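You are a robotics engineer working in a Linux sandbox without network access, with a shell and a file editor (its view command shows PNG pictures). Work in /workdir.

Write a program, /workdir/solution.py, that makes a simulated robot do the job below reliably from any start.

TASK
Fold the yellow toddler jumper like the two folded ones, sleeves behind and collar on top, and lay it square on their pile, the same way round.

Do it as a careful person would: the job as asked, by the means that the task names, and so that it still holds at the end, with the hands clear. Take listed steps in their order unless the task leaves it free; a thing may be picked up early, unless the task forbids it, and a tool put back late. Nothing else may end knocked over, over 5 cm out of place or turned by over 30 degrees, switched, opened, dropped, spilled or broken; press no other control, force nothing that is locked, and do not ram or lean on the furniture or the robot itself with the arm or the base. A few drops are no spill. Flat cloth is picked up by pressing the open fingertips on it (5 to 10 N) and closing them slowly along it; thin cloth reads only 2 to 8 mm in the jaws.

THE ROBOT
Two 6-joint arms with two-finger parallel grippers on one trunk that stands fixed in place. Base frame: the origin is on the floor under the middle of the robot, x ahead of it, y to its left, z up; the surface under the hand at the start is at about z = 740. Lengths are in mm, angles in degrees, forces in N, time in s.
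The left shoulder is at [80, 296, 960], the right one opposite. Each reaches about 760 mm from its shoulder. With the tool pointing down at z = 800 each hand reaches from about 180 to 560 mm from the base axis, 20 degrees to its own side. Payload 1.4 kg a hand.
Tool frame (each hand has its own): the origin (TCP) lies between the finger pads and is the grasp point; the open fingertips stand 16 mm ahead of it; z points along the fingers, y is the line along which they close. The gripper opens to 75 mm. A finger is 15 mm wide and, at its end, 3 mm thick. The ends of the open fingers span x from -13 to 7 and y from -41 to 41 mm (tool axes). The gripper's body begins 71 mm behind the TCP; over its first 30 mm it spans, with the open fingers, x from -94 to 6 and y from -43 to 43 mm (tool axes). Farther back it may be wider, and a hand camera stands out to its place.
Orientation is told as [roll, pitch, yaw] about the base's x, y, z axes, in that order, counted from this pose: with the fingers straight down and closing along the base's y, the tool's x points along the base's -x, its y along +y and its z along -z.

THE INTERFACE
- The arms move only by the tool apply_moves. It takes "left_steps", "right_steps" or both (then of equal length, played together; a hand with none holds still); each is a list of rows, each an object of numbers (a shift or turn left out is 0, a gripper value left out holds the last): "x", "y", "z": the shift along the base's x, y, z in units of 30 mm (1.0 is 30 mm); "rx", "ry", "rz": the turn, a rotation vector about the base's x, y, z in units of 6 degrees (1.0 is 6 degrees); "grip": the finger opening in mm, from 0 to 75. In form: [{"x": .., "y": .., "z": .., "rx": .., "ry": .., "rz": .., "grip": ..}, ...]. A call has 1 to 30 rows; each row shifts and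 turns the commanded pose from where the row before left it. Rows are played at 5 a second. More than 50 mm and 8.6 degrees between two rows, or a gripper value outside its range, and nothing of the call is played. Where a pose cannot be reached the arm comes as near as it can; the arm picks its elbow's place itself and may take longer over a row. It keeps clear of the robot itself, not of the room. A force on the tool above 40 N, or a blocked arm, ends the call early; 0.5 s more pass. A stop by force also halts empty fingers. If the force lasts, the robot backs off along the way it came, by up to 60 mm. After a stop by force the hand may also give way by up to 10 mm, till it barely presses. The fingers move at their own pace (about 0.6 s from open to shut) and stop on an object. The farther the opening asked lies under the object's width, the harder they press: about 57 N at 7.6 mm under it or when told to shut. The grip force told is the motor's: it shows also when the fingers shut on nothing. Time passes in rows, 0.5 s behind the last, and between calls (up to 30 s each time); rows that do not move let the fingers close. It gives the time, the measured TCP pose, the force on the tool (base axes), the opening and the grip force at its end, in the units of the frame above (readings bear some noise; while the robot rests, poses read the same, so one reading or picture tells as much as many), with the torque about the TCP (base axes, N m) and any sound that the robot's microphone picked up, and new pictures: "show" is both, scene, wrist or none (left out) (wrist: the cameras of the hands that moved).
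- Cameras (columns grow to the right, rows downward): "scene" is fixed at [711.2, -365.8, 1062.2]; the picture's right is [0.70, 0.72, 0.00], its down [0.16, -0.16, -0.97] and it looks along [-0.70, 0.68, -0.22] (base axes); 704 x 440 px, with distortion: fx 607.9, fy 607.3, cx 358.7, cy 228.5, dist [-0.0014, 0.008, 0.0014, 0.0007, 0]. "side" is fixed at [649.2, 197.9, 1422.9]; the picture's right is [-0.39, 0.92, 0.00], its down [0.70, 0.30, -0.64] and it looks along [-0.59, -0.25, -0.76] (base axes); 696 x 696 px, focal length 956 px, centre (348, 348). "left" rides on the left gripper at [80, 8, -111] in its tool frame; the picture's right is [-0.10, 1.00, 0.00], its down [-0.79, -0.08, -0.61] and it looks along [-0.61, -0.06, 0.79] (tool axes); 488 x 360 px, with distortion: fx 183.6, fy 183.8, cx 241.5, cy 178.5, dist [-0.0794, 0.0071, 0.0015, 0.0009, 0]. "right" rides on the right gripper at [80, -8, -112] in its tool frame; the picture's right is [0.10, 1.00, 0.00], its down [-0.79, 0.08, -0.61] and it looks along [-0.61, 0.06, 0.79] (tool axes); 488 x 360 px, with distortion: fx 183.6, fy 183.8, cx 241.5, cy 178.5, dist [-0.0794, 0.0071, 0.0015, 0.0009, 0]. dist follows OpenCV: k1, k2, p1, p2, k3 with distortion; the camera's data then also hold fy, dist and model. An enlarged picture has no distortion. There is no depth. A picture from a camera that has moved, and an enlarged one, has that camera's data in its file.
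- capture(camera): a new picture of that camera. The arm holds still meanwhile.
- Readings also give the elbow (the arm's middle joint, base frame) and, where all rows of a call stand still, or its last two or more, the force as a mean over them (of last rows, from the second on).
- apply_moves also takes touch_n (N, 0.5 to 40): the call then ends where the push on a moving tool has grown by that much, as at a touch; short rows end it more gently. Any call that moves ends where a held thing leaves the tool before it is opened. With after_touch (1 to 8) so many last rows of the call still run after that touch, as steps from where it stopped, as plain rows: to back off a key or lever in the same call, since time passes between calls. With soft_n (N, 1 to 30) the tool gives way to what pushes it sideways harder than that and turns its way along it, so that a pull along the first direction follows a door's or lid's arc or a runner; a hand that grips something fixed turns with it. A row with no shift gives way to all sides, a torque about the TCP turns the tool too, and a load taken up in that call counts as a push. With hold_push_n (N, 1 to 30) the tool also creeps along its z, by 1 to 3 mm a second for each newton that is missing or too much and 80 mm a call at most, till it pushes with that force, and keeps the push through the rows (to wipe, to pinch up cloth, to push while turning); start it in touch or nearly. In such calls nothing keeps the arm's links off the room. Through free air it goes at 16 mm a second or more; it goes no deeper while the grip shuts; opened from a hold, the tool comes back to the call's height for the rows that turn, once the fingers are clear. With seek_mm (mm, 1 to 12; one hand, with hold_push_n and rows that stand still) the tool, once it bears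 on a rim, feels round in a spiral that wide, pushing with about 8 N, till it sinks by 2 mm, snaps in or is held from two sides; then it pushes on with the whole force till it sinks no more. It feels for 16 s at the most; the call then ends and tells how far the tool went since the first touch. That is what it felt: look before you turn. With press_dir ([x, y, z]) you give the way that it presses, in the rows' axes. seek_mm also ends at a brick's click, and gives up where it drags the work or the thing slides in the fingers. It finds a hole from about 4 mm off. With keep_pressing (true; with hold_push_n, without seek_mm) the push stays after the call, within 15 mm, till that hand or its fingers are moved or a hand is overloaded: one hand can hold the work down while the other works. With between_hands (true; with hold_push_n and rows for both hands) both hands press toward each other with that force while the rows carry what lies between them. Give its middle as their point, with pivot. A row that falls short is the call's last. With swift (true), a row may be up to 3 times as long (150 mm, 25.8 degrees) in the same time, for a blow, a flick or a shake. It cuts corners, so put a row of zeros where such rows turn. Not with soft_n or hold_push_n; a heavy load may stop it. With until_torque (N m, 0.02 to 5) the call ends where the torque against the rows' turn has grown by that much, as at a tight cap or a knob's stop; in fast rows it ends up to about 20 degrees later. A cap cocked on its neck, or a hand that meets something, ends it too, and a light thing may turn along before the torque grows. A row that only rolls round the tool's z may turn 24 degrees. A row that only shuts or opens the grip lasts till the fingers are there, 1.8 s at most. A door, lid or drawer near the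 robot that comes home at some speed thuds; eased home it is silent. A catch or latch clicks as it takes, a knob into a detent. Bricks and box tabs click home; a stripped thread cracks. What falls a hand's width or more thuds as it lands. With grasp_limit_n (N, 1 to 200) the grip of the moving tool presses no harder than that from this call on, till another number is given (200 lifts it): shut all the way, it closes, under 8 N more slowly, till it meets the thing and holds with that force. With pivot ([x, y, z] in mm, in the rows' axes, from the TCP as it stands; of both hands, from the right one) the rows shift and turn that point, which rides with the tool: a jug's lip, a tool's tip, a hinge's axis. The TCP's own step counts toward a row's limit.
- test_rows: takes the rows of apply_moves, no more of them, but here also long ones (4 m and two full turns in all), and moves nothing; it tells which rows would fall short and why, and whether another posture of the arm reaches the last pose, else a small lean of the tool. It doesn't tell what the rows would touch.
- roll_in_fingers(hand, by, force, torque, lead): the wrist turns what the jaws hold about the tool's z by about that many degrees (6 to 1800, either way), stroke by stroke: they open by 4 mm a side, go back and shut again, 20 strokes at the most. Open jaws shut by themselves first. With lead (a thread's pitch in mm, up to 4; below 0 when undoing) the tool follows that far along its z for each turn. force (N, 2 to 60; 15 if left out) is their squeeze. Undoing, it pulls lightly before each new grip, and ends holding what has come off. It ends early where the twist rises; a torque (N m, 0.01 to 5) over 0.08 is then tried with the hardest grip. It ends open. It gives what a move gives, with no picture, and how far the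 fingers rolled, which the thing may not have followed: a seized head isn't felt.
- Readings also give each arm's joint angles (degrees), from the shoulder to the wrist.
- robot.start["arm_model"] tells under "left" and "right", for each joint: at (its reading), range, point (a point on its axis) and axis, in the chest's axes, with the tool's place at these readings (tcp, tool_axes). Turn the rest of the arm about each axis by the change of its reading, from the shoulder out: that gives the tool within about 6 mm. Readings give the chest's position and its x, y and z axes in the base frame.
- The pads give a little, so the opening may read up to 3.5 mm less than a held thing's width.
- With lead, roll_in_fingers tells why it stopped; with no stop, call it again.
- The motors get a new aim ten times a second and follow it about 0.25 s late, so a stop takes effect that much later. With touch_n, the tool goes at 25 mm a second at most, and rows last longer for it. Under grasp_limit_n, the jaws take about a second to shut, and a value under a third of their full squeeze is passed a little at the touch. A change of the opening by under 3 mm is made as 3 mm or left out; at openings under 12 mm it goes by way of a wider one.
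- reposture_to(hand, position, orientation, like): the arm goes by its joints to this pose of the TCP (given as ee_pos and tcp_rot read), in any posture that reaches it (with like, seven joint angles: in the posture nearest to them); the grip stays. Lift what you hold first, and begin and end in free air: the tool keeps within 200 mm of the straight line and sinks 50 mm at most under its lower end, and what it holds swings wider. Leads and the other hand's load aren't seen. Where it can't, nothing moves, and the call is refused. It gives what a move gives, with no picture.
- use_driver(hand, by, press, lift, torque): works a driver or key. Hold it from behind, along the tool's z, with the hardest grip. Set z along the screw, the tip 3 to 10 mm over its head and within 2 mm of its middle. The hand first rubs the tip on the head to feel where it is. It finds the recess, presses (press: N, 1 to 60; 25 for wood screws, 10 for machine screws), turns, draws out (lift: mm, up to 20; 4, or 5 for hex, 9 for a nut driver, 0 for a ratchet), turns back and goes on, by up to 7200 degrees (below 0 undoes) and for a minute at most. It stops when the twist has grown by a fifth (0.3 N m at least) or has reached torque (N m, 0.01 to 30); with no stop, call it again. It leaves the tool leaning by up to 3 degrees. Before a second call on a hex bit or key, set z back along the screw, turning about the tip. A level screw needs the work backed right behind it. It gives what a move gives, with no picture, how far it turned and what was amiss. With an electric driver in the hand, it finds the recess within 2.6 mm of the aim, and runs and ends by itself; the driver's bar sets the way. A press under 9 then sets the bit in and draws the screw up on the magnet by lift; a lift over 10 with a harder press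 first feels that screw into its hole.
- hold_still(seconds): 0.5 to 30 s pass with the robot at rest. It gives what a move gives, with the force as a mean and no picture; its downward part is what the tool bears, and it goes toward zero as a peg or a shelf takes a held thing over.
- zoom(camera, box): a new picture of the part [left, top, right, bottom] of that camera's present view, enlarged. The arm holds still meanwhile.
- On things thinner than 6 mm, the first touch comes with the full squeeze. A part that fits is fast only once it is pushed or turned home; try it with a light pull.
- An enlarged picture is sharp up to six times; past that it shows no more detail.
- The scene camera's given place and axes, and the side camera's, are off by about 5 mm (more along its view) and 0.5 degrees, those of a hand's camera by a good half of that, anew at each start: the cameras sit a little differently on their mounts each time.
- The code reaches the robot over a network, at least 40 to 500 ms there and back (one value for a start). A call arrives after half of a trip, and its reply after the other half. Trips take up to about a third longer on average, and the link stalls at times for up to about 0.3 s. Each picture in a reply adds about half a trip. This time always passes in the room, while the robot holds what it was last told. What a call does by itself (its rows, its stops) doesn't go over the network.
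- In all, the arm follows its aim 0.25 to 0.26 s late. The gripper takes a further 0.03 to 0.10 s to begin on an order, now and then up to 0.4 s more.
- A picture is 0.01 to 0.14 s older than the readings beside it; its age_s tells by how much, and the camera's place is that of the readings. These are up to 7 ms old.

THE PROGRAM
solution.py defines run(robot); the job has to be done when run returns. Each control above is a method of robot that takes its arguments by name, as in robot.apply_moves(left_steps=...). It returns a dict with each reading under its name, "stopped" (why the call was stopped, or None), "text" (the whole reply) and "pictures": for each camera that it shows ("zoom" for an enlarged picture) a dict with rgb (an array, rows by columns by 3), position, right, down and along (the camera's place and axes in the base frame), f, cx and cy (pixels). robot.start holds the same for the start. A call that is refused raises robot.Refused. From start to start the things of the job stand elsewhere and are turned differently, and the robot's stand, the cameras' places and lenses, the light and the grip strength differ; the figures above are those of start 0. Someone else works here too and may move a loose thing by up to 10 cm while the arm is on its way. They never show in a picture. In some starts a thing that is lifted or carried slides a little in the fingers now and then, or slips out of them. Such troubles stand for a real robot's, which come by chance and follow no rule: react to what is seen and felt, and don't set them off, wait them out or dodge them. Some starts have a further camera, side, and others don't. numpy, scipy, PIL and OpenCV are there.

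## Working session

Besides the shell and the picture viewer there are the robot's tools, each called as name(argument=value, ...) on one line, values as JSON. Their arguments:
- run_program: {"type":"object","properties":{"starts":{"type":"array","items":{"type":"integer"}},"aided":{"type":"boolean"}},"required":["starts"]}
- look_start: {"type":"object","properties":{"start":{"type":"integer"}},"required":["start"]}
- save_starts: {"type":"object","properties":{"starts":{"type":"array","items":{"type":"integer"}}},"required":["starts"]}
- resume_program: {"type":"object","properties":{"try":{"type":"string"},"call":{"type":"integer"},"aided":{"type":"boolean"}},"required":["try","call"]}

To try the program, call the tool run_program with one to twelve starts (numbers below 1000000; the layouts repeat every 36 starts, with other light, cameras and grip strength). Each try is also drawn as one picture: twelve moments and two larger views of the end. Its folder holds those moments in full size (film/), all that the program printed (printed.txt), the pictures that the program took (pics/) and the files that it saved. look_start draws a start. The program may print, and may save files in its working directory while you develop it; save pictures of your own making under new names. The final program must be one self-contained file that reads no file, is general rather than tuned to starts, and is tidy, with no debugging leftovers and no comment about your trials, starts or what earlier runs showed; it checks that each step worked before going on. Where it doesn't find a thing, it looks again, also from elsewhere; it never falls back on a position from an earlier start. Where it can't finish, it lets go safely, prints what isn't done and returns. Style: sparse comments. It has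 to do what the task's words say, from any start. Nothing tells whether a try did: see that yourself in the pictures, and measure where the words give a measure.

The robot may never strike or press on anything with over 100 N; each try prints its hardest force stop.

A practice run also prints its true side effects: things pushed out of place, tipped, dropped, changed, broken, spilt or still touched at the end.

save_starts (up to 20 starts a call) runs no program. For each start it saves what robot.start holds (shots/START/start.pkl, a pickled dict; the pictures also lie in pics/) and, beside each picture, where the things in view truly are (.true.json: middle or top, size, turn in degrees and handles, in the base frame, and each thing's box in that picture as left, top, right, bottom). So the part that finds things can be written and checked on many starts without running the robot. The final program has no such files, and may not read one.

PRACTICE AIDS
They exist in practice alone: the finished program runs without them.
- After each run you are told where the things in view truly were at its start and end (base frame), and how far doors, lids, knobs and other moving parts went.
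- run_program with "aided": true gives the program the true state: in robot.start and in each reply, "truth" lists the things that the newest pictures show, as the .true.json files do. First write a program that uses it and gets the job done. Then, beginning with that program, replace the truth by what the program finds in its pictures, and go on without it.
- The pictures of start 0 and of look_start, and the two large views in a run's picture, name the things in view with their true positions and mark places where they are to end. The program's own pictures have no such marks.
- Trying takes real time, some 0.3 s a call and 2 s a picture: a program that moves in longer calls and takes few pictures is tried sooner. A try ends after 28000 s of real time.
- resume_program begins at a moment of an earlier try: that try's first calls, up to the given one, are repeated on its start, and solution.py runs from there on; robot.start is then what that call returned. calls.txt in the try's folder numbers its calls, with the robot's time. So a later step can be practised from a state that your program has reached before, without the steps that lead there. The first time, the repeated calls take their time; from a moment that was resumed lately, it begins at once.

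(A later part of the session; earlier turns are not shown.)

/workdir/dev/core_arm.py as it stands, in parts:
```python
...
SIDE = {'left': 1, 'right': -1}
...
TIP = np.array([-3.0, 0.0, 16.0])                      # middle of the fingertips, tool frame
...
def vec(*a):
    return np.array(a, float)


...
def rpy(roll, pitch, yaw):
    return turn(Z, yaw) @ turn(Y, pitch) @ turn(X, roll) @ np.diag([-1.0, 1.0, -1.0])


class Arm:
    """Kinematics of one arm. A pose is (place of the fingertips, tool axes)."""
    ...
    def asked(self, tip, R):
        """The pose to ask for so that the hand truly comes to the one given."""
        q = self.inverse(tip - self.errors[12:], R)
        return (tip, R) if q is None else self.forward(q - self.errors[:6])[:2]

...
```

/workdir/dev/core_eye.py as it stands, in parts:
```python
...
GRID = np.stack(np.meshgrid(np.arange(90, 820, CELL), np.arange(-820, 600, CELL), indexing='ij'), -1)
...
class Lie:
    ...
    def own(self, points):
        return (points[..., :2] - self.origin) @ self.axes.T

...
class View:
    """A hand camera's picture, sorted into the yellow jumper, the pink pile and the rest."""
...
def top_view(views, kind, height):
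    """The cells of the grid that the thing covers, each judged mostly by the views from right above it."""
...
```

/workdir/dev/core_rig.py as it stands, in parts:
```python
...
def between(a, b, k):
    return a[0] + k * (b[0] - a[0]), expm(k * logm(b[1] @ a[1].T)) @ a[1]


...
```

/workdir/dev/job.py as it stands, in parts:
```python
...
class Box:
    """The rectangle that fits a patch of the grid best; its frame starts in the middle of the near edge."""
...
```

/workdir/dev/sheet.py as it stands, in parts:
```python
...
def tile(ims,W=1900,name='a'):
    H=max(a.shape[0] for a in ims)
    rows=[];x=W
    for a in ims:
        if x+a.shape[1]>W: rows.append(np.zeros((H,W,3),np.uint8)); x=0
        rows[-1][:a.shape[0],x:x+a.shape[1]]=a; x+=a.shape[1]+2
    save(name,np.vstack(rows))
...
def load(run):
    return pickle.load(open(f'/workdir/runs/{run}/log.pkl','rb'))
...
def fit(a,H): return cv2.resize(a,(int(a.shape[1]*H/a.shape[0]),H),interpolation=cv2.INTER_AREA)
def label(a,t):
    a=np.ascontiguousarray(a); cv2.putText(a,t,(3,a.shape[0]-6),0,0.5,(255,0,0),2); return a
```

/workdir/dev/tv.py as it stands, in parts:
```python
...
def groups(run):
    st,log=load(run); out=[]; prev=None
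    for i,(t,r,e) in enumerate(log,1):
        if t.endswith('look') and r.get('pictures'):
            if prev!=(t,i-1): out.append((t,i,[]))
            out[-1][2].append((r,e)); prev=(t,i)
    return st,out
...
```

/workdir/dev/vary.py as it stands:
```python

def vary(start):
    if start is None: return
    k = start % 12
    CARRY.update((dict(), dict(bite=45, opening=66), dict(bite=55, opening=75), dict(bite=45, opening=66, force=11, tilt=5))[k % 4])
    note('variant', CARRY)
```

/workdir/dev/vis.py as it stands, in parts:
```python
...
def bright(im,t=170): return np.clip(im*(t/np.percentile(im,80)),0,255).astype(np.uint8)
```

View /workdir/v/a.png

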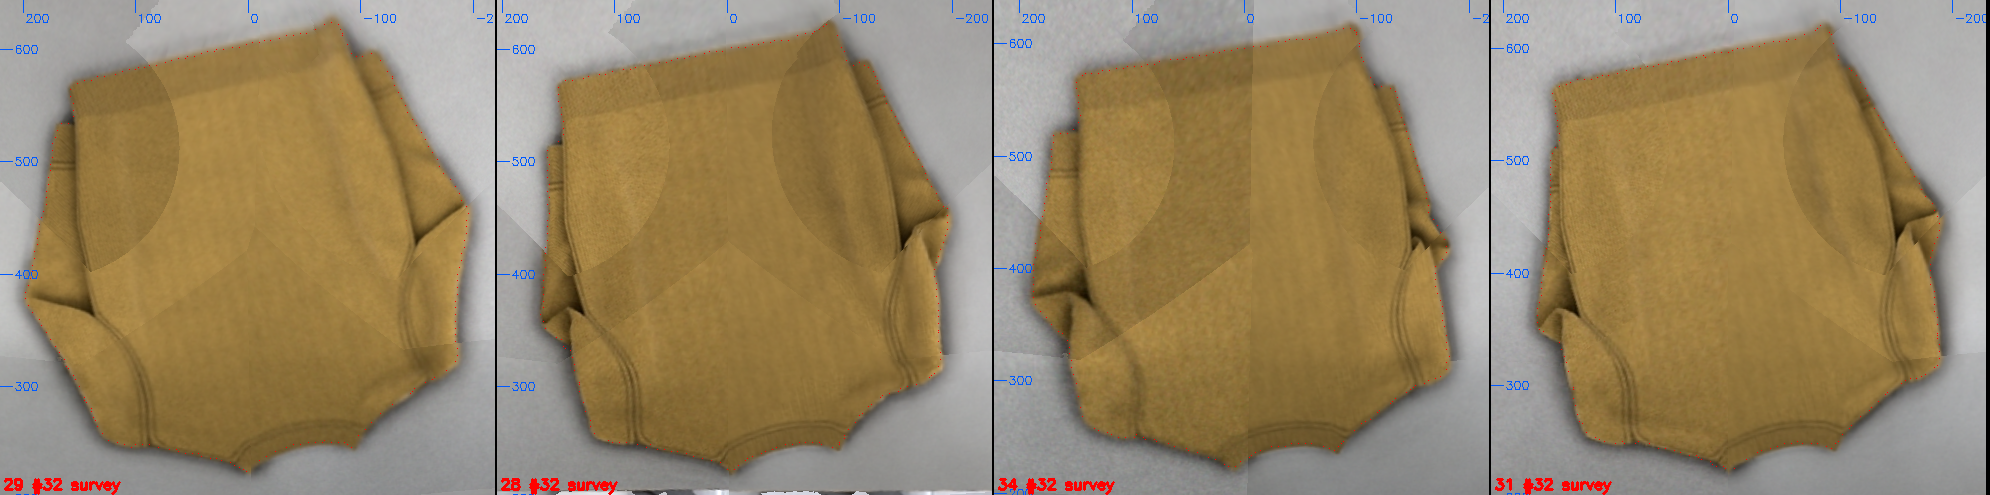

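```bash
cd /workdir/dev && cat > hang.py <<'E'
import sys
from sheet import *
n=sys.argv[1]; ims=[]
for s in sys.argv[2].split(','):
    log=load(f'{n}_start{s}')[1]; seq=[(i,r) for i,(t,r,c) in enumerate(log,1) if t.startswith('lay_on_pile')]
    R=[(i,r['pictures']['right']['rgb']) for i,r in seq if 'right' in r.get('pictures',{}) and r['right_grip_width']<40]
    L=[(i,r['pictures']['left']['rgb']) for i,r in seq if 'left' in r.get('pictures',{}) and 'right_ee_pos' not in r]
    for i,a in R[:2]: ims.append(label(fit(bright(a,150)[::-1,::-1][:,60:420],240),f'{s} #{i}'))
    for i,a in L[-1:]: ims.append(label(fit(bright(a,150)[::-1,::-1][:220,260:],240),f'{s} #{i}'))
tile(ims,1500 if len(sys.argv)<4 else int(sys.argv[3]))
E
python3 hang.py 027 24,29,28,32,33,35,34,26
```

```text
(no output)
```

View /workdir/v/a.png

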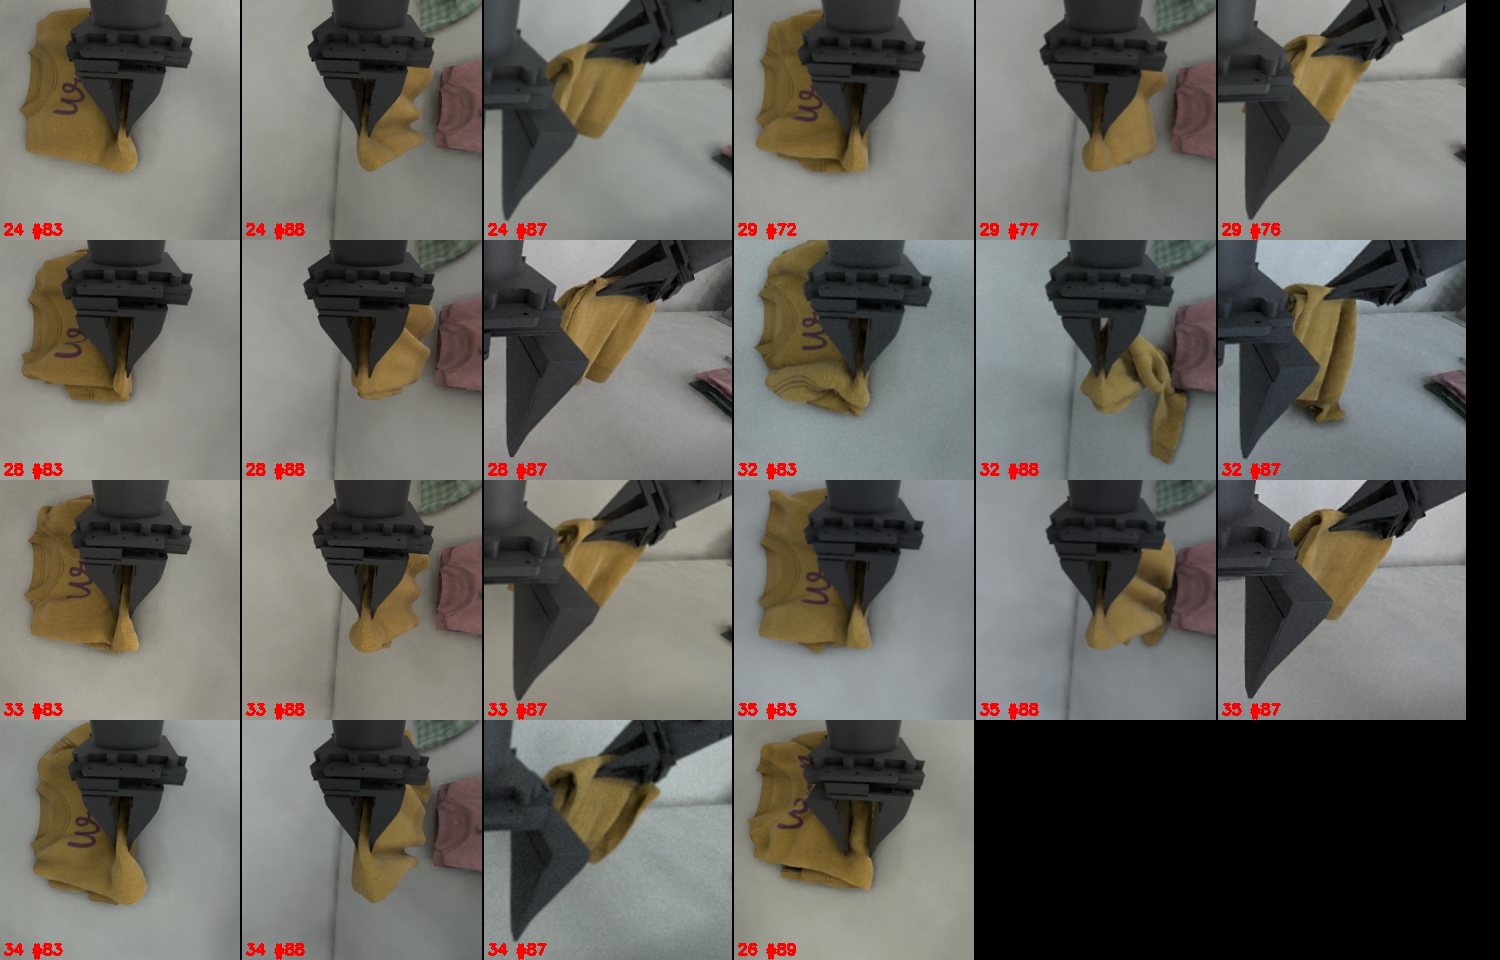

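```bash
cd /workdir/dev && cat > t34.py <<'E'
exec(open('tv.py').read().split("if __name__")[0]); note=print
exec(open('core_rig.py').read()+open('job.py').read())
n=sys.argv[1]
for s in sys.argv[2].split(','):
    st,gs=groups(f'{n}_start{s}'); log=load(f'{n}_start{s}')[1]
    first=[i for i,(t,r,e) in enumerate(log,1) if t.startswith('lay_on_pile')]
    if not first: continue
    t,i,items=[g for g in gs if 'survey' in g[0] and g[1]<first[0]][-1]
    arms={h:Arm(st['arm_model'][h],np.array(st['chest position'])) for h in SIDE}; white={}; views=[]
    for r,e in items:
        for h in SIDE: arms[h].errors=e[h]; views.append(View(r,h,arms[h],white))
    mask=top_view(views,'jumper',18); b=Box(mask); f=b.frame; own=f.own(GRID[mask])
    ws=np.arange(-75,76,15); near=np.array([own[abs(own[:,1]-w)<4,0].min(initial=99) for w in ws])
    k=np.polyfit(ws[1:-1],near[1:-1],1); out=[]
    seq=[r for t,r,e in log if t=='lay_on_pile' and 'right_ee_pos' in r]
    j=[q for q,r in enumerate(seq) if r['right_grip_width']<35][0]
    for r in seq[j-1:j+1]:
        R=rpy(*r['right_tcp_rot']); read=(np.array(r['right_ee_pos'])+R@TIP,R); p,R=between(arms['right'].asked(*read),read,2)
        o=r['right_grip_width']/2
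        for sg in (1,-1):
            tip=p+sg*o*R[:,1]+R@vec(-5,0,0); heel=p+sg*o*R[:,1]+R@(vec(-100,0,-57)-TIP)
            out.append('%s tip %s z%.0f heel %s z%.0f'%('far' if sg>0 else 'near',f.own(tip).round().astype(int),tip[2]-740,f.own(heel).round().astype(int),heel[2]-740))
    print(s,'near edge',near.round().astype(int),'angle %.1f'%-np.degrees(k[0])); print('    ',' | '.join(out[:3]))
E
python3 t34.py 027 24,25,26,28,29,32,33,34,35
```

```text
24 near edge [ 4  3  1  0 -2 -4 -3 -3 -2  0  2] angle 1.5
     far tip [33 52] z7 heel [ 33 -65] z10 | near tip [-23  52] z-1 heel [-23 -65] z2 | far tip [31 54] z9 heel [ 31 -64] z10
25 near edge [ 3  0 -1 -2 -2 -2 -2 -1  1  1  2] angle -0.8
     far tip [42 54] z7 heel [ 42 -64] z10 | near tip [-24  53] z-2 heel [-23 -64] z1 | far tip [38 54] z8 heel [ 39 -63] z9
26 near edge [ 1  1 -1 -2 -2 -2 -1  1  5  9 11] angle -3.7
     far tip [52 53] z10 heel [ 52 -65] z13 | near tip [-22  53] z0 heel [-22 -65] z3 | far tip [55 54] z8 heel [ 55 -64] z11
28 near edge [ 6  4  1 -1 -2 -4 -3 -2  0  1  2] angle 1.2
     far tip [38 54] z12 heel [ 39 -63] z13 | near tip [-17  54] z3 heel [-17 -63] z4 | far tip [36 56] z15 heel [ 37 -61] z13
29 near edge [ 3  1 -1 -2 -3 -4 -3 -2  2  3  3] angle -1.0
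     far tip [45 52] z9 heel [ 45 -66] z12 | near tip [-20  52] z-0 heel [-20 -66] z2 | far tip [40 55] z11 heel [ 41 -63] z11
32 near edge [ 7  3 -2 -4 -7 -7 -6 -3 -1  2  3] angle -0.2
     far tip [33 53] z9 heel [ 32 -65] z11 | near tip [-23  53] z1 heel [-23 -65] z2 | far tip [30 56] z11 heel [ 30 -62] z10
33 near edge [ 5  3  2  0 -1 -3 -3 -2  0  1  1] angle 1.4
     far tip [44 55] z8 heel [ 45 -62] z11 | near tip [-21  55] z-1 heel [-21 -63] z1 | far tip [39 56] z10 heel [ 40 -62] z11
34 near edge [ 4  2  1 -1 -1 -1 -1  0  0  1  1] angle 0.2
     far tip [51 52] z7 heel [ 51 -65] z9 | near tip [-23  52] z-3 heel [-23 -65] z-1 | far tip [49 56] z7 heel [ 50 -62] z7
35 near edge [ 2  1 -2 -2 -2 -2 -2  0  1  3  2] angle -1.3
     far tip [41 53] z-1 heel [ 42 -64] z2 | near tip [-25  53] z-6 heel [-24 -65] z-3 | far tip [35 54] z-1 heel [ 37 -64] z0
```

```bash
cd /workdir/dev; ls; cat build.sh; wc -l core_arm.py core_eye.py core_rig.py job.py devwrap.py vary.py; cat core_arm.py
```

```text
build.sh
cal3.pkl
cal4.py
cal5.py
cal6.pkl
cal6.py
cal7.py
calib2.py
calib3.py
calib_an.py
clear.py
core_arm.py
core_arm_025.py
core_eye.py
core_eye_012.py
core_eye_018.py
core_eye_025.py
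core_rig.py
core_rig_018.py
core_rig_025.py
crop.py
design.py
devproxy.py
devwrap.py
dry.py
e1.py
e2.py
e3.py
e4.py
e5.py
e6.py
e7.py
ecommon.py
fake.py
fakeres.py
hang.py
job.py
job_012.py
job_014.py
job_016.py
job_017.py
job_018.py
job_025.py
kin.py
lib0.py
lib1.py
look.py
old_core_rig.py
pv.py
res.sh
sheet.py
sol_018.py
state.py
states
t1.py
t10.py
t11.py
t12.py
t13.py
t14.py
t15.py
t16.py
t17.py
t18.py
t19.py
t2.py
t20.py
t21.py
t22.py
t23.py
t24.py
t25.py
t26.py
t27.py
t28.py
t29.py
t3.py
t30.py
t31.py
t32.py
t33.py
t34.py
t4.py
t5.py
t6.py
t7.py
t8.py
t9.py
tl.py
tops.py
tv.py
vary.py
views.pkl
views6.pkl
vis.py
x1.py
x2.py
x3.py
x4.py
x5.py
xtail.py
#!/bin/sh
cd /workdir/dev; cat core_arm.py core_eye.py core_rig.py job.py devwrap.py vary.py > ../solution.py
  128 core_arm.py
  169 core_eye.py
  134 core_rig.py
  353 job.py
   85 devwrap.py
    6 vary.py
  875 total
import re
from contextlib import suppress

import numpy as np
import cv2
from scipy import ndimage
from scipy.optimize import least_squares
from scipy.spatial import cKDTree
from scipy.spatial.transform import Rotation

SIDE = {'left': 1, 'right': -1}
X, Y, Z = np.eye(3)
TIP = np.array([-3.0, 0.0, 16.0])                      # middle of the fingertips, tool frame
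STIFFNESS = np.array([80, 80, 80, 10, 10, 10]) * 1e3   # joints, N mm per radian


def vec(*a):
    return np.array(a, float)


def unit(v):
    return v / np.linalg.norm(v)


def expm(v):
    return cv2.Rodrigues(np.asarray(v, float))[0]


def logm(R):
    return Rotation.from_matrix(R).as_rotvec()


def turn(axis, degrees):
    return expm(np.radians(degrees) * unit(np.asarray(axis, float)))


def rpy(roll, pitch, yaw):
    return turn(Z, yaw) @ turn(Y, pitch) @ turn(X, roll) @ np.diag([-1.0, 1.0, -1.0])


class Arm:
    """Kinematics of one arm. A pose is (place of the fingertips, tool axes)."""
    JOINTS = [0, 1, 3, 4, 5, 6]

    def __init__(self, model, chest):
        pick = lambda key: np.array(model[key], float)[self.JOINTS]
        self.q0, self.limits = np.radians(pick('at')), np.radians(pick('range'))
        self.points = pick('point') + chest
        self.axes = np.array([unit(a) for a in pick('axis')])
        u, _, v = np.linalg.svd(np.array(model['tool_axes']).T)
        self.R0 = u @ v
        self.tip0 = np.array(model['tcp']) + chest + self.R0 @ TIP
        base, shoulder, elbow, bend, swing, roll = self.points
        wrist = roll + self.axes[5] * ((swing - roll) @ self.axes[5])
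        self.wrist = self.R0.T @ (wrist - self.tip0)
        self.shoulder = complex(np.hypot(*(shoulder - base)[:2]), (shoulder - base)[2])
        self.links = np.linalg.norm([elbow - shoulder, bend - elbow, wrist - bend], axis=1)
        self.errors = np.zeros(15)    # of the joints, of the camera's place and axes, and of the arm's place
        self.angles0 = self.angles(self.tip0, self.R0)
        self.signs = np.sign(self.angles(*self.forward(self.q0 + 0.01)[:2]) - self.angles0)

    def forward(self, q):
        """Pose at these joint angles, with each joint's place and axis."""
        R, t, points, axes = np.eye(3), np.zeros(3), [], []
        for p, a, dq in zip(self.points, self.axes, q - self.q0):
            points.append(R @ p + t)
            axes.append(R @ a)
            E = expm(a * dq)
            R, t = R @ E, R @ (p - E @ p) + t
        return R @ self.tip0 + t, R @ self.R0, np.array(points), np.array(axes)

    def angles(self, tip, R):
        d = tip + R @ self.wrist - self.points[0]
        out = unit(vec(d[0], d[1], 0))
        rise = np.arctan2(R[2, 2], R[:, 2] @ out)
        a, b, c = self.links
        span = complex(d @ out, d[2]) - c * np.exp(1j * rise) - self.shoulder
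        cos = (abs(span) ** 2 - a * a - b * b) / (2 * a * b)
        if abs(cos) > 1:
            return None
        elbow = np.arccos(cos)
        upper = np.angle(span) + np.arctan2(b * np.sin(elbow), a + b * cos)
        normal = np.cos(rise) * Z - np.sin(rise) * out
        return vec(np.arctan2(d[1], d[0]), upper, elbow, upper - elbow - rise,
                   np.arcsin(R[:, 2] @ vec(-out[1], out[0], 0)), np.arctan2(R[:, 1] @ normal, -R[:, 0] @ normal))

    def inverse(self, tip, R):
        """Joint angles for a pose, or None if it lies too far off."""
        angles = self.angles(tip, R)
        return None if angles is None else self.q0 + self.signs * (angles - self.angles0)

    def reaches(self, tip, R):
        out = unit((tip - self.points[0]) * (1, 1, 0))
        low, high = self.limits.T + self.errors[:6]
        return all(q is not None and ((q > low + 0.06) & (q < high - 0.06)).all()
                   for q in (self.inverse(tip - self.errors[12:] + k * out, R) for k in (0, 8)))

    def leaned(self, tip, R, axis=None):
        """The tool axes nearest to R, leaning away from the arm's base, that reach the tip."""
        if axis is None:
            axis = np.cross((tip - self.points[0]) * (1, 1, 0), Z)
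        for degrees in range(80):
            lean = turn(axis, degrees) @ R
            if self.reaches(tip, lean):
                return lean
        raise Failed('a place is out of reach')

    def asked(self, tip, R):
        """The pose to ask for so that the hand truly comes to the one given."""
        q = self.inverse(tip - self.errors[12:], R)
        return (tip, R) if q is None else self.forward(q - self.errors[:6])[:2]

    def pressing(self, tip, R, force, offset=0):
        """The pose to ask for so that the soft joints press down with this force, that far off the tip."""
        q = self.inverse(tip, R)
        if q is None:
            raise Failed('a place is out of reach')
        _, _, points, axes = self.forward(q)
        return self.forward(q - force * np.cross(axes, tip + offset - points)[:, 2] / STIFFNESS)[:2]

    def rows_between(self, a, b):
        """How many rows a step needs; a nearly straight elbow has to bend slowly."""
        elbows = np.degrees([q[2] for q in (self.angles(*a), self.angles(*b)) if q is not None] or [0])
        return int(max(apart(tcp(a), tcp(b), 48, 8.4), np.ptp(elbows) / 5 * (elbows.min() < 50))) + 1


class Failed(Exception):
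    pass
```

```bash
cd /workdir/dev; cat job.py
```

```text
FOLD = 90                       # half the width of the folded jumper
WORK = Lie(246, -39, 12)        # where it is folded; turned so that the right wrist can take the finished fold
PILE_TOP = 51
STOP = None
FLIP = dict(half=122, far=450, end=45)
SIDES = dict(shift=-5, roll=20, top=52, last=7, limit=18, bite=27, opening=32)
PRE = dict(angle=27, top=(36, 138))
HALF = dict(w=70, over=40, tilt=-6)
CARRY = dict(tilt=8, bite=35, opening=56, force=7, skew=38, drop=14, w=57)


def top_edge(w):
    """How far below the collar's top the shoulder line runs at this distance from the middle."""
    return np.interp(w, OUTLINE[:13, 1], OUTLINE[:13, 0])


class Box:
    """The rectangle that fits a patch of the grid best; its frame starts in the middle of the near edge."""

    def __init__(self, mask):
        points, rim = GRID[mask], rim_of(mask)
        corners = cv2.boxPoints(cv2.minAreaRect(points.astype(np.float32)))
        dx, dy = corners[1] - corners[0]
        yaw = (np.degrees(np.arctan2(dy, dx)) + 45) % 90 - 45
        beyond = lambda p: np.max(abs(Lie(*p[:3]).own(rim)) - p[3:] / 2, axis=1)
        first = np.r_[points.mean(0), yaw, 3.46 * Lie(0, 0, yaw).own(points).std(0)]
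        p = least_squares(lambda p: softened(beyond(p), 3), first).x
        self.centre, self.length, self.width = Lie(*p[:3]), p[3] + CELL, p[4] + CELL
        self.frame = Lie(*self.centre.at(-self.length / 2, 0)[:2], p[2])
        self.sticks_out = beyond(p).max()

    def __str__(self):
        return 'middle %s yaw %.1f size %.0f x %.0f out %.0f' % (self.centre.origin.round(), self.centre.yaw, self.length, self.width, self.sticks_out)


def fit_body(mask, heading):
    """The jumper's frame from its shoulders and its hem, and how badly they fit."""
    rough, rim = Lie(0, 0, heading), rim_of(mask)
    top, hem = np.percentile(rough.own(GRID[mask])[:, 0], (0.1, 99.5))
    s, w = rough.own(rim).T

    def misses(p):
        own = Lie(*p[:3]).own(rim[(s < top + 32) | (s > hem - 25)])
        own[:, 0] -= (p[3] - 373) * (own[:, 0] > 200)
        return Lie(0, 0, 0).beyond(own)
    p = np.r_[rough.at(top + 2, w[s < top + 20].mean())[:2], heading, hem - top]
    for scale in (8, 3):
        p = least_squares(lambda p: softened(misses(p), scale), p, x_scale=(1, 1, 0.3, 1), max_nfev=25).x
    note('body', p.round(1), 'miss %.1f %.1f' % tuple(np.percentile(abs(misses(p)), (50, 80))))
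    return Lie(*p[:3]), max(np.median(abs(misses(p))), abs(p[3] - 365) / 8)


class Job(Rig):
    def park(self, hand):
        return {hand: (vec(330, SIDE[hand] * 285, 910), rpy(0, 0, -SIDE[hand] * 10))}

    def survey(self, height):
        """Maps the jumper from above; height is that of its edges over the table."""
        stations = [pair(Lie(0, 0, 0), *a) for a in ((330, 125, 205), (455, 200, 190), (505, 115, 150, -14, 40))]
        views = self.look(*stations[::1 if self.aim['left'][0][0] < 440 else -1])
        self.mask, self.height = top_view(views, 'jumper', height), height
        if self.mask.sum() * CELL ** 2 < 15000:
            views += self.look(*[pair(Lie(0, 0, 0), 430, 250, 260, 0, yaw) for yaw in (-40, 40)])
            self.mask = top_view(views, 'jumper', height)
        if self.mask.sum() * CELL ** 2 < 15000:
            raise Failed('the jumper is not to be seen')
        return views

    def edge(self, hand, s, span=7):
        """How far the jumper reaches out on this hand's side, about s below the collar's top."""
        own = self.lie.own(GRID[self.mask])
        return (SIDE[hand] * own[abs(own[:, 0] - s) < span, 1]).max(initial=0)

    def unmoved(self, poses, opening, lean):
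        """Goes to these poses over the jumper and tells whether its edges there still lie as mapped."""
        views = self.look({**{h: self.park(h)[h] for h in SIDE}, **poses}, grip=opening, lean=lean)
        points = edge_points(views, height=self.height) if views else np.zeros((0, 2))
        points = points[cKDTree([p[:2] for p, _ in poses.values()]).query(points)[0] < 190]
        if len(points): note('moved?', len(points), np.percentile(cKDTree(rim_of(self.mask)).query(points)[0], (50, 75, 90)).round(1))
        return len(points) < 10 or np.median(cKDTree(rim_of(self.mask)).query(points)[0]) < 16

    def take(self, spots, opening, force, lean):
        """Pinches the cloth at {hand: pose}, provided that it still lies as it was mapped."""
        spots = {h: (p, self.arms[h].leaned(p, R, lean)) for h, (p, R) in spots.items()}
        if not self.unmoved(raised(spots, 70), opening, lean):
            raise Stopped('the jumper has moved')
        for attempt in range(3):
            held = self.pinch(spots, opening, force + attempt, lean)
            note('pinch', attempt, [self.state[h + '_grip_width'] for h in spots])
            if held:
                return
            self.let_go(spots, opening, 20 * Z)
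        raise Stopped('the fingers closed on nothing')

    def set_down(self):
        """Lowers what the hands hold, opens them and lifts them clear."""
        holding = [h for h in SIDE if self.holds(h) and self.aim[h][0][2] > TABLE + 90]
        with suppress(Failed):
            if holding:
                self.move({h: (np.r_[self.aim[h][0][:2], TABLE + 90], self.aim[h][1]) for h in holding}, step=25)
        with suppress(Failed):
            self.play([(dict(self.aim), 36)] * 2)
        with suppress(Failed):
            self.move({h: (np.r_[p[:2], max(p[2], TABLE + 140)], R) for h, (p, R) in self.aim.items()})

    def attempt(self, step):
        """Runs a step that may be cut short; the next look tells how far it got."""
        try:
            step()
        except Stopped as stop:
            note('STOP', stop)
            print(f'{step.__name__} was cut short: {stop}')
            self.set_down()

    def find_jumper(self):
        """Finds the spread jumper, and the errors of arms and cameras from its outline."""
        for attempt in range(3):
            views = self.survey(2)
            line = Lie(0, np.clip(GRID[self.mask][:, 1].mean(), -50, 50), 0)
            views += self.look(*[pair(line, *a) for a in (
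                (365, 135, 160, -30, 0), (280, 200, 100, 10, -30), (400, 200, 100, -30, 45),
                (400, 170, 100, 0, 90), (540, 125, 150, -40, 90), (600, 120, 110, -40, 0))])
            middle = GRID[top_view(views, 'jumper', 2)].mean(0)
            lie = fit_lie(edge_points(views), Lie(*middle + (185, 0), 180))
            self.lie, miss = calibrate(views, lie, list(self.arms.values()))
            self.mask = top_view(views, 'jumper', 2)
            note('jumper', self.lie.numbers.round(1), 'miss %.1f' % miss, len(views), [np.degrees(a.errors[:6]).round(1) for a in self.arms.values()])
            if miss < 2.5:
                return views
        raise Failed('the jumper does not lie spread out')

    def refit(self):
        """Maps the jumper again, and follows it if it has shifted."""
        self.survey(4)
        lie, miss = fit_body(self.mask, self.lie.heading)
        if miss > 5:
            raise Failed('the jumper lies rumpled')
        if np.linalg.norm(lie.origin - self.lie.origin) > 20:
            self.lie = lie

    def sleeves_in(self):
        """Turns each outspread sleeve over, so that it lies along the side."""
        hands = [h for h in SIDE if self.edge(h, 240, 60) > 280]
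        angle, spot = PRE['angle'], vec(236, 355)
        across = vec(-np.sin(np.radians(angle)), np.cos(np.radians(angle)))
        r = (spot - PRE['top']) @ across - 14

        def at(place, height, tilt=0):
            return {h: pose for h, pose in pair(self.lie, *place, height, 0, angle, tilt).items() if h in hands}
        self.take(at(spot, 1), 34, 6, -Y)
        middle = spot - (r + 14) * across
        self.move(*[at(middle + r * c * across, 14 + r * s, min(a / 5, 20)) for a, c, s in arc(0.85)], step=30)
        self.move(at(middle - (r + 2) * across, 15, 20), grip=34)
        last = middle - (r + 12) * across
        self.move(at(last, 22, 20), at(last - (10, 0), 50, 20), at(last - (70, 0), 100), step=30)

    def turn_over(self):
        """Lifts the jumper by its shoulders and lays it down toward the robot, on its face."""
        w, far, end = (FLIP[k] for k in ('half', 'far', 'end'))
        s = top_edge(w) + 13
        self.take(pair(self.lie, s, w, 1, -38, 65), 36, 6, -Y)
        x, y = self.lie.at(s, 0)[:2]
        self.lie = WORK
        self.move(*[pair(Lie(0, y, 0), min(x + dx, 710), w, z, -40, 65) for dx, z in ((25, 80), (90, 190), (130, 300), (130, 390))],
                  step=35, lean=-Y)

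        def lead(*stations, **options):
            self.move(*[pair(WORK, s, w, *rest) for s, *rest in stations], lean=WORK.lean, **options)
        lead((far - 20, 395, -40, 65, -52), (far, 385, -40, 65, -54), step=25, rest=5)
        lead((far, 360, -40, 65, -51), (far - 40, 325, -40, 65, -38), (far - 125, 270, -40, 65, -14), (end + 160, 175, -40, 65),
             (end + 80, 85, -33, 75), step=25)
        lead((end + 20, 30, -25, 88), (end, 12, -25, 88), step=25)
        lead((end - 1, 13, -25, 88), grip=30)
        lead((end - 15, 13, -25, 88), (end - 32, 22, -25, 88), (end - 25, 80, -25, 88), step=15)

    def turn_in(self, hand, s, edge, last):
        """Gathers the edge at (s, edge) and turns it over to the place last."""
        g, lie, roll, opening = SIDE[hand], self.lie, SIDES['roll'], SIDES['opening']

        def pose(place, height, roll=0):
            return {hand: (lie.at(place[0], g * place[1], height), turn(Z, lie.yaw) @ turn(X, g * roll) @ rpy(0, 0, 0))}
        note('turn in', hand, np.r_[s, edge, last].round())
        held, lean = vec(s, edge - SIDES['bite']), lie.lean - 0.5 * g * np.r_[lie.axes[0], 0]
        self.take(pose(held + (0, opening / 2), 1), opening, 6, lie.lean)
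        middle, r = (held + last) / 2, (held - last) / 2
        rise = min(0.88 * np.linalg.norm(r), SIDES['top'] - 16)
        self.move(*[pose(middle + r * c, 16 + rise * np.sin(np.radians(a)), roll * a / 180) for a, c, _ in arc(0.85)], step=18, lean=lean)
        self.move(pose(last - (0, 2), 17, roll), grip=32, lean=lean)
        self.move(pose(last - (0, 20), 20, roll), pose(last - (0, 40), 32, roll), pose(last - (0, 20), 90),
                  pose((last[0], 120), 170), step=40, lean=lean)

    def swing_cuff(self, hand):
        """Takes a cuff that stands out and swings it about the elbow, onto the back."""
        own = self.lie.own(GRID[self.mask]) * (1, SIDE[hand])
        own = own[own[:, 0] > 200]
        spot, elbow = own[own[:, 1] > own[:, 1].max() - 18].mean(0), vec(170, 0)
        radius, first = np.linalg.norm(spot - elbow), np.arctan2(*(spot - elbow)[::-1])

        def at(angle, height):
            place = elbow + radius * vec(np.cos(angle), np.sin(angle))
            return {hand: pair(self.lie, *place, height, -35, 70)[hand]}
        note('cuff', hand, spot.round())
        self.take(at(first, 1), 34, 6, self.lie.lean)
        angles = np.linspace(first, np.arcsin((FOLD - 22) / radius), 4)
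        self.move(*map(at, angles, (28, 32, 28, 20)), step=15, lean=self.lie.lean)
        self.let_go([hand], 30, vec(0, 15, 60))

    def widest(self, hand, first=30, last=340):
        return max((self.edge(hand, s), s) for s in range(first, last + 1, 5))

    def sides_in(self):
        """Turns the sides with the sleeves onto the back, or tucks in what still stands out."""
        for hand in SIDE:
            edge, s = self.widest(hand, 160, 180)
            if edge > 150:
                self.turn_in(hand, s, edge, vec(s + SIDES['shift'], SIDES['last'] + 0.3 * (192 - edge)))
                continue
            edge, s = self.widest(hand)
            if edge > FOLD + SIDES['limit'] and 200 < s < 330:
                self.swing_cuff(hand)
            elif edge > FOLD + SIDES['limit']:
                self.turn_in(hand, s, edge, vec(s, 2 * FOLD + 3 - edge))

    def fold_in_half(self):
        """Lays the shoulders beyond the hem, so that the collar comes up on top."""
        box, w = Box(self.mask), HALF['w']
        frame = box.frame
        own = frame.own(GRID[self.mask])
        spots = {h: 12 + own[abs(own[:, 1] - g * w) < 8, 0].min() for h, g in SIDE.items()}
        hem = np.median([own[abs(own[:, 1] - v) < 4, 0].max() for v in range(-60, 61, 10)])
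        note('strip', box, 'spots %.0f %.0f hem %.0f' % (*spots.values(), hem))
        line = (min(spots.values()) - 12 - top_edge(w) + hem + HALF['over']) / 2

        def at(along, up, height, *angles):
            return {h: pair(frame, line - (line - s) * along, w, height + (line - s) * up, *angles)[h] for h, s in spots.items()}
        self.move(pair(frame, 60, 110, 120, -25, 70), grip=36)
        self.take(at(1, 0, 2, -33, 88, HALF['tilt']), 36, 7, frame.lean)
        self.move(*[at(c, s, 8 + a / 9, -33 - a / 26, 88 - a / 22) for a, c, s in arc(0.88)], step=25, lean=frame.lean)
        self.let_go(SIDE, 30, vec(0, 25, 70))

    def find_pile(self, views):
        """Measures the pile from above, beginning where these views show it."""
        for x, y in ((400, -400), (330, -600), (480, -550)):
            if top_view(views, 'pile', 45).sum() * CELL ** 2 > 6000:
                break
            views = self.look({'right': (vec(x, y, TABLE + 250), rpy(0, 0, -30))})
        for attempt in range(3):
            mask = top_view(views, 'pile', 40)
            if not mask.any():
                break
            middle = GRID[mask].mean(0)
            views = self.look(*[{'right': (np.r_[middle + shift, TABLE + z], rpy(0, 0, yaw))}
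                                for shift, z, yaw in (((-20, 20), 230, 0), ((-50, 50), 150, -30))])
            mask = top_view(views, 'pile', 40)
            if mask.any():
                box = Box(mask)
                note('pile', box)
                if max(abs(box.length - 175), abs(box.width - 175)) < 25 and np.linalg.norm(box.centre.origin - middle) < 60:
                    return box
        raise Failed('the pile is not to be seen')

    def lay_on_pile(self):
        """Clamps the fold along the fingers' long edges, carries the jumper hanging and draws it onto the pile."""
        V, arm, packet = CARRY, self.arms['right'], Box(self.mask)
        note('packet', packet)
        tilt, bite, skew, wide = V['tilt'], V['bite'], V['skew'], V['opening']

        def at(frame, s, height, tilt, opening=0):
            R = turn(Z, frame.yaw) @ turn(Y, -tilt) @ turn(X, skew) @ rpy(0, 0, -90)
            return {'right': (frame.at(s, V['w'], height) - opening / 2 * R[:, 1], R)}

        def press(height, share, opening):
            middle = -V['w'] * np.r_[f.axes[1], 0]
            return {'right': arm.pressing(*at(f, bite, height, tilt, opening)['right'], share * V['force'], middle)}, opening
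        f, g = packet.frame, self.pile.centre
        self.move({**self.park('left'), **at(f, bite, 120, tilt + 15, wide)}, grip=wide, lean=f.lean)
        if not self.unmoved(at(f, bite, 60, tilt, wide), wide, f.lean):
            raise Stopped('the jumper has moved')
        self.play([press(z, k, wide) for z, k in ((42, 0), (32, 0), (23, 0.1), (16, 0.3), (13, 0.6), (12, 1), (12, 1))])
        with suppress(Dropped):
            self.play([press(12, 1, w) for w in (*np.linspace(wide, 13, 8)[1:], 0, 0, 0)], show=True)
        note('clamp', self.state['right_grip_width'], self.aim['right'][0].round())
        if not self.holds('right'):
            raise Stopped('the fingers closed on nothing')
        lean, less = g.lean - 0.5 * np.r_[g.axes[0], 0], 0.57 * (bite - 35)
        self.move(at(f, bite + 5, 45, 20), at(f, bite + 40, 120, 35), at(f, bite + 50, 235, 42), step=25, lean=f.lean)
        self.move(at(g, 120, 228 - less, 45), step=30, lean=lean, show=True, rest=2)
        held, low = less - 76, PILE_TOP + V['drop']

        def opened(tilt, opening):
            return at(g, held, low + opening * np.sin(np.radians(tilt)), tilt, opening)
        end = next((t for t in (30, 22, 15, 8) if self.possible('right', opened(t, 50)['right'])), 0)
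        note('end', end)
        self.move(at(g, 114, 196 - less, 45), at(g, 68, 178 - less, 42), at(g, 20, 148 - less / 2, 25 + end / 2), step=15, lean=lean)
        self.move(at(g, held + 48, 108, 10 + end * 0.8), at(g, held + 12, 76, end), at(g, held, low, end), step=15, lean=lean, show=True)
        self.play([(opened(end, w), w) for w in (18, 28, 39, 50)])
        self.move(at(g, held, 140, end, 50), step=15, lean=lean)

    def check_pile(self):
        middle = self.pile.centre.origin
        views = self.look(*[{'right': (np.r_[middle + shift, TABLE + z], rpy(0, 0, yaw))}
                            for shift, z, yaw in (((-10, 20), 250, 0), ((90, 20), 200, -20))], grip=75)
        box = Box(top_view(views, 'jumper', 68))
        note('on pile', box, 'off', (box.centre.origin - middle).round())

    def do(self):
        first_views = self.find_jumper()
        for _ in range(3):
            self.attempt(self.sleeves_in)
            self.refit()
            if all(self.edge(h, 240, 60) <= 280 for h in SIDE):
                break
        else:
            raise Failed('the sleeves could not be turned in')
        for _ in range(3):
            self.attempt(self.turn_over)
            if self.lie is WORK:
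                break
            self.refit()
        else:
            raise Failed('the shoulders could not be picked up')
        self.survey(5)
        self.lie, miss = fit_body(self.mask, WORK.heading)
        widths = lambda: note('widths', [[int(self.edge(h, s)) for s in (40, 100, 160, 200, 260, 310, 345)] for h in SIDE])
        widths()
        for _ in range(2):
            self.attempt(self.sides_in)
            self.survey(8)
            widths()
            if all(self.widest(h)[0] <= FOLD + SIDES['limit'] for h in SIDE):
                break
        if STOP == 'sides':
            return
        for _ in range(3):
            self.attempt(self.fold_in_half)
            self.survey(18)
            if Box(self.mask).length < 260:
                break
        else:
            raise Failed('it could not be folded in half')
        self.move(self.park('left'))
        self.pile = self.find_pile(first_views)
        self.attempt(self.lay_on_pile)
        self.check_pile()


def arc(flat):
    """Stations of a half circle that is flattened to this share at its top: (degrees, along, up)."""
    for a in (25, 55, 90, 125, 155, 180):
        k = 1 - (1 - flat) * np.sin(np.radians(a))
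        yield a, k * np.cos(np.radians(a)), k * np.sin(np.radians(a))
```

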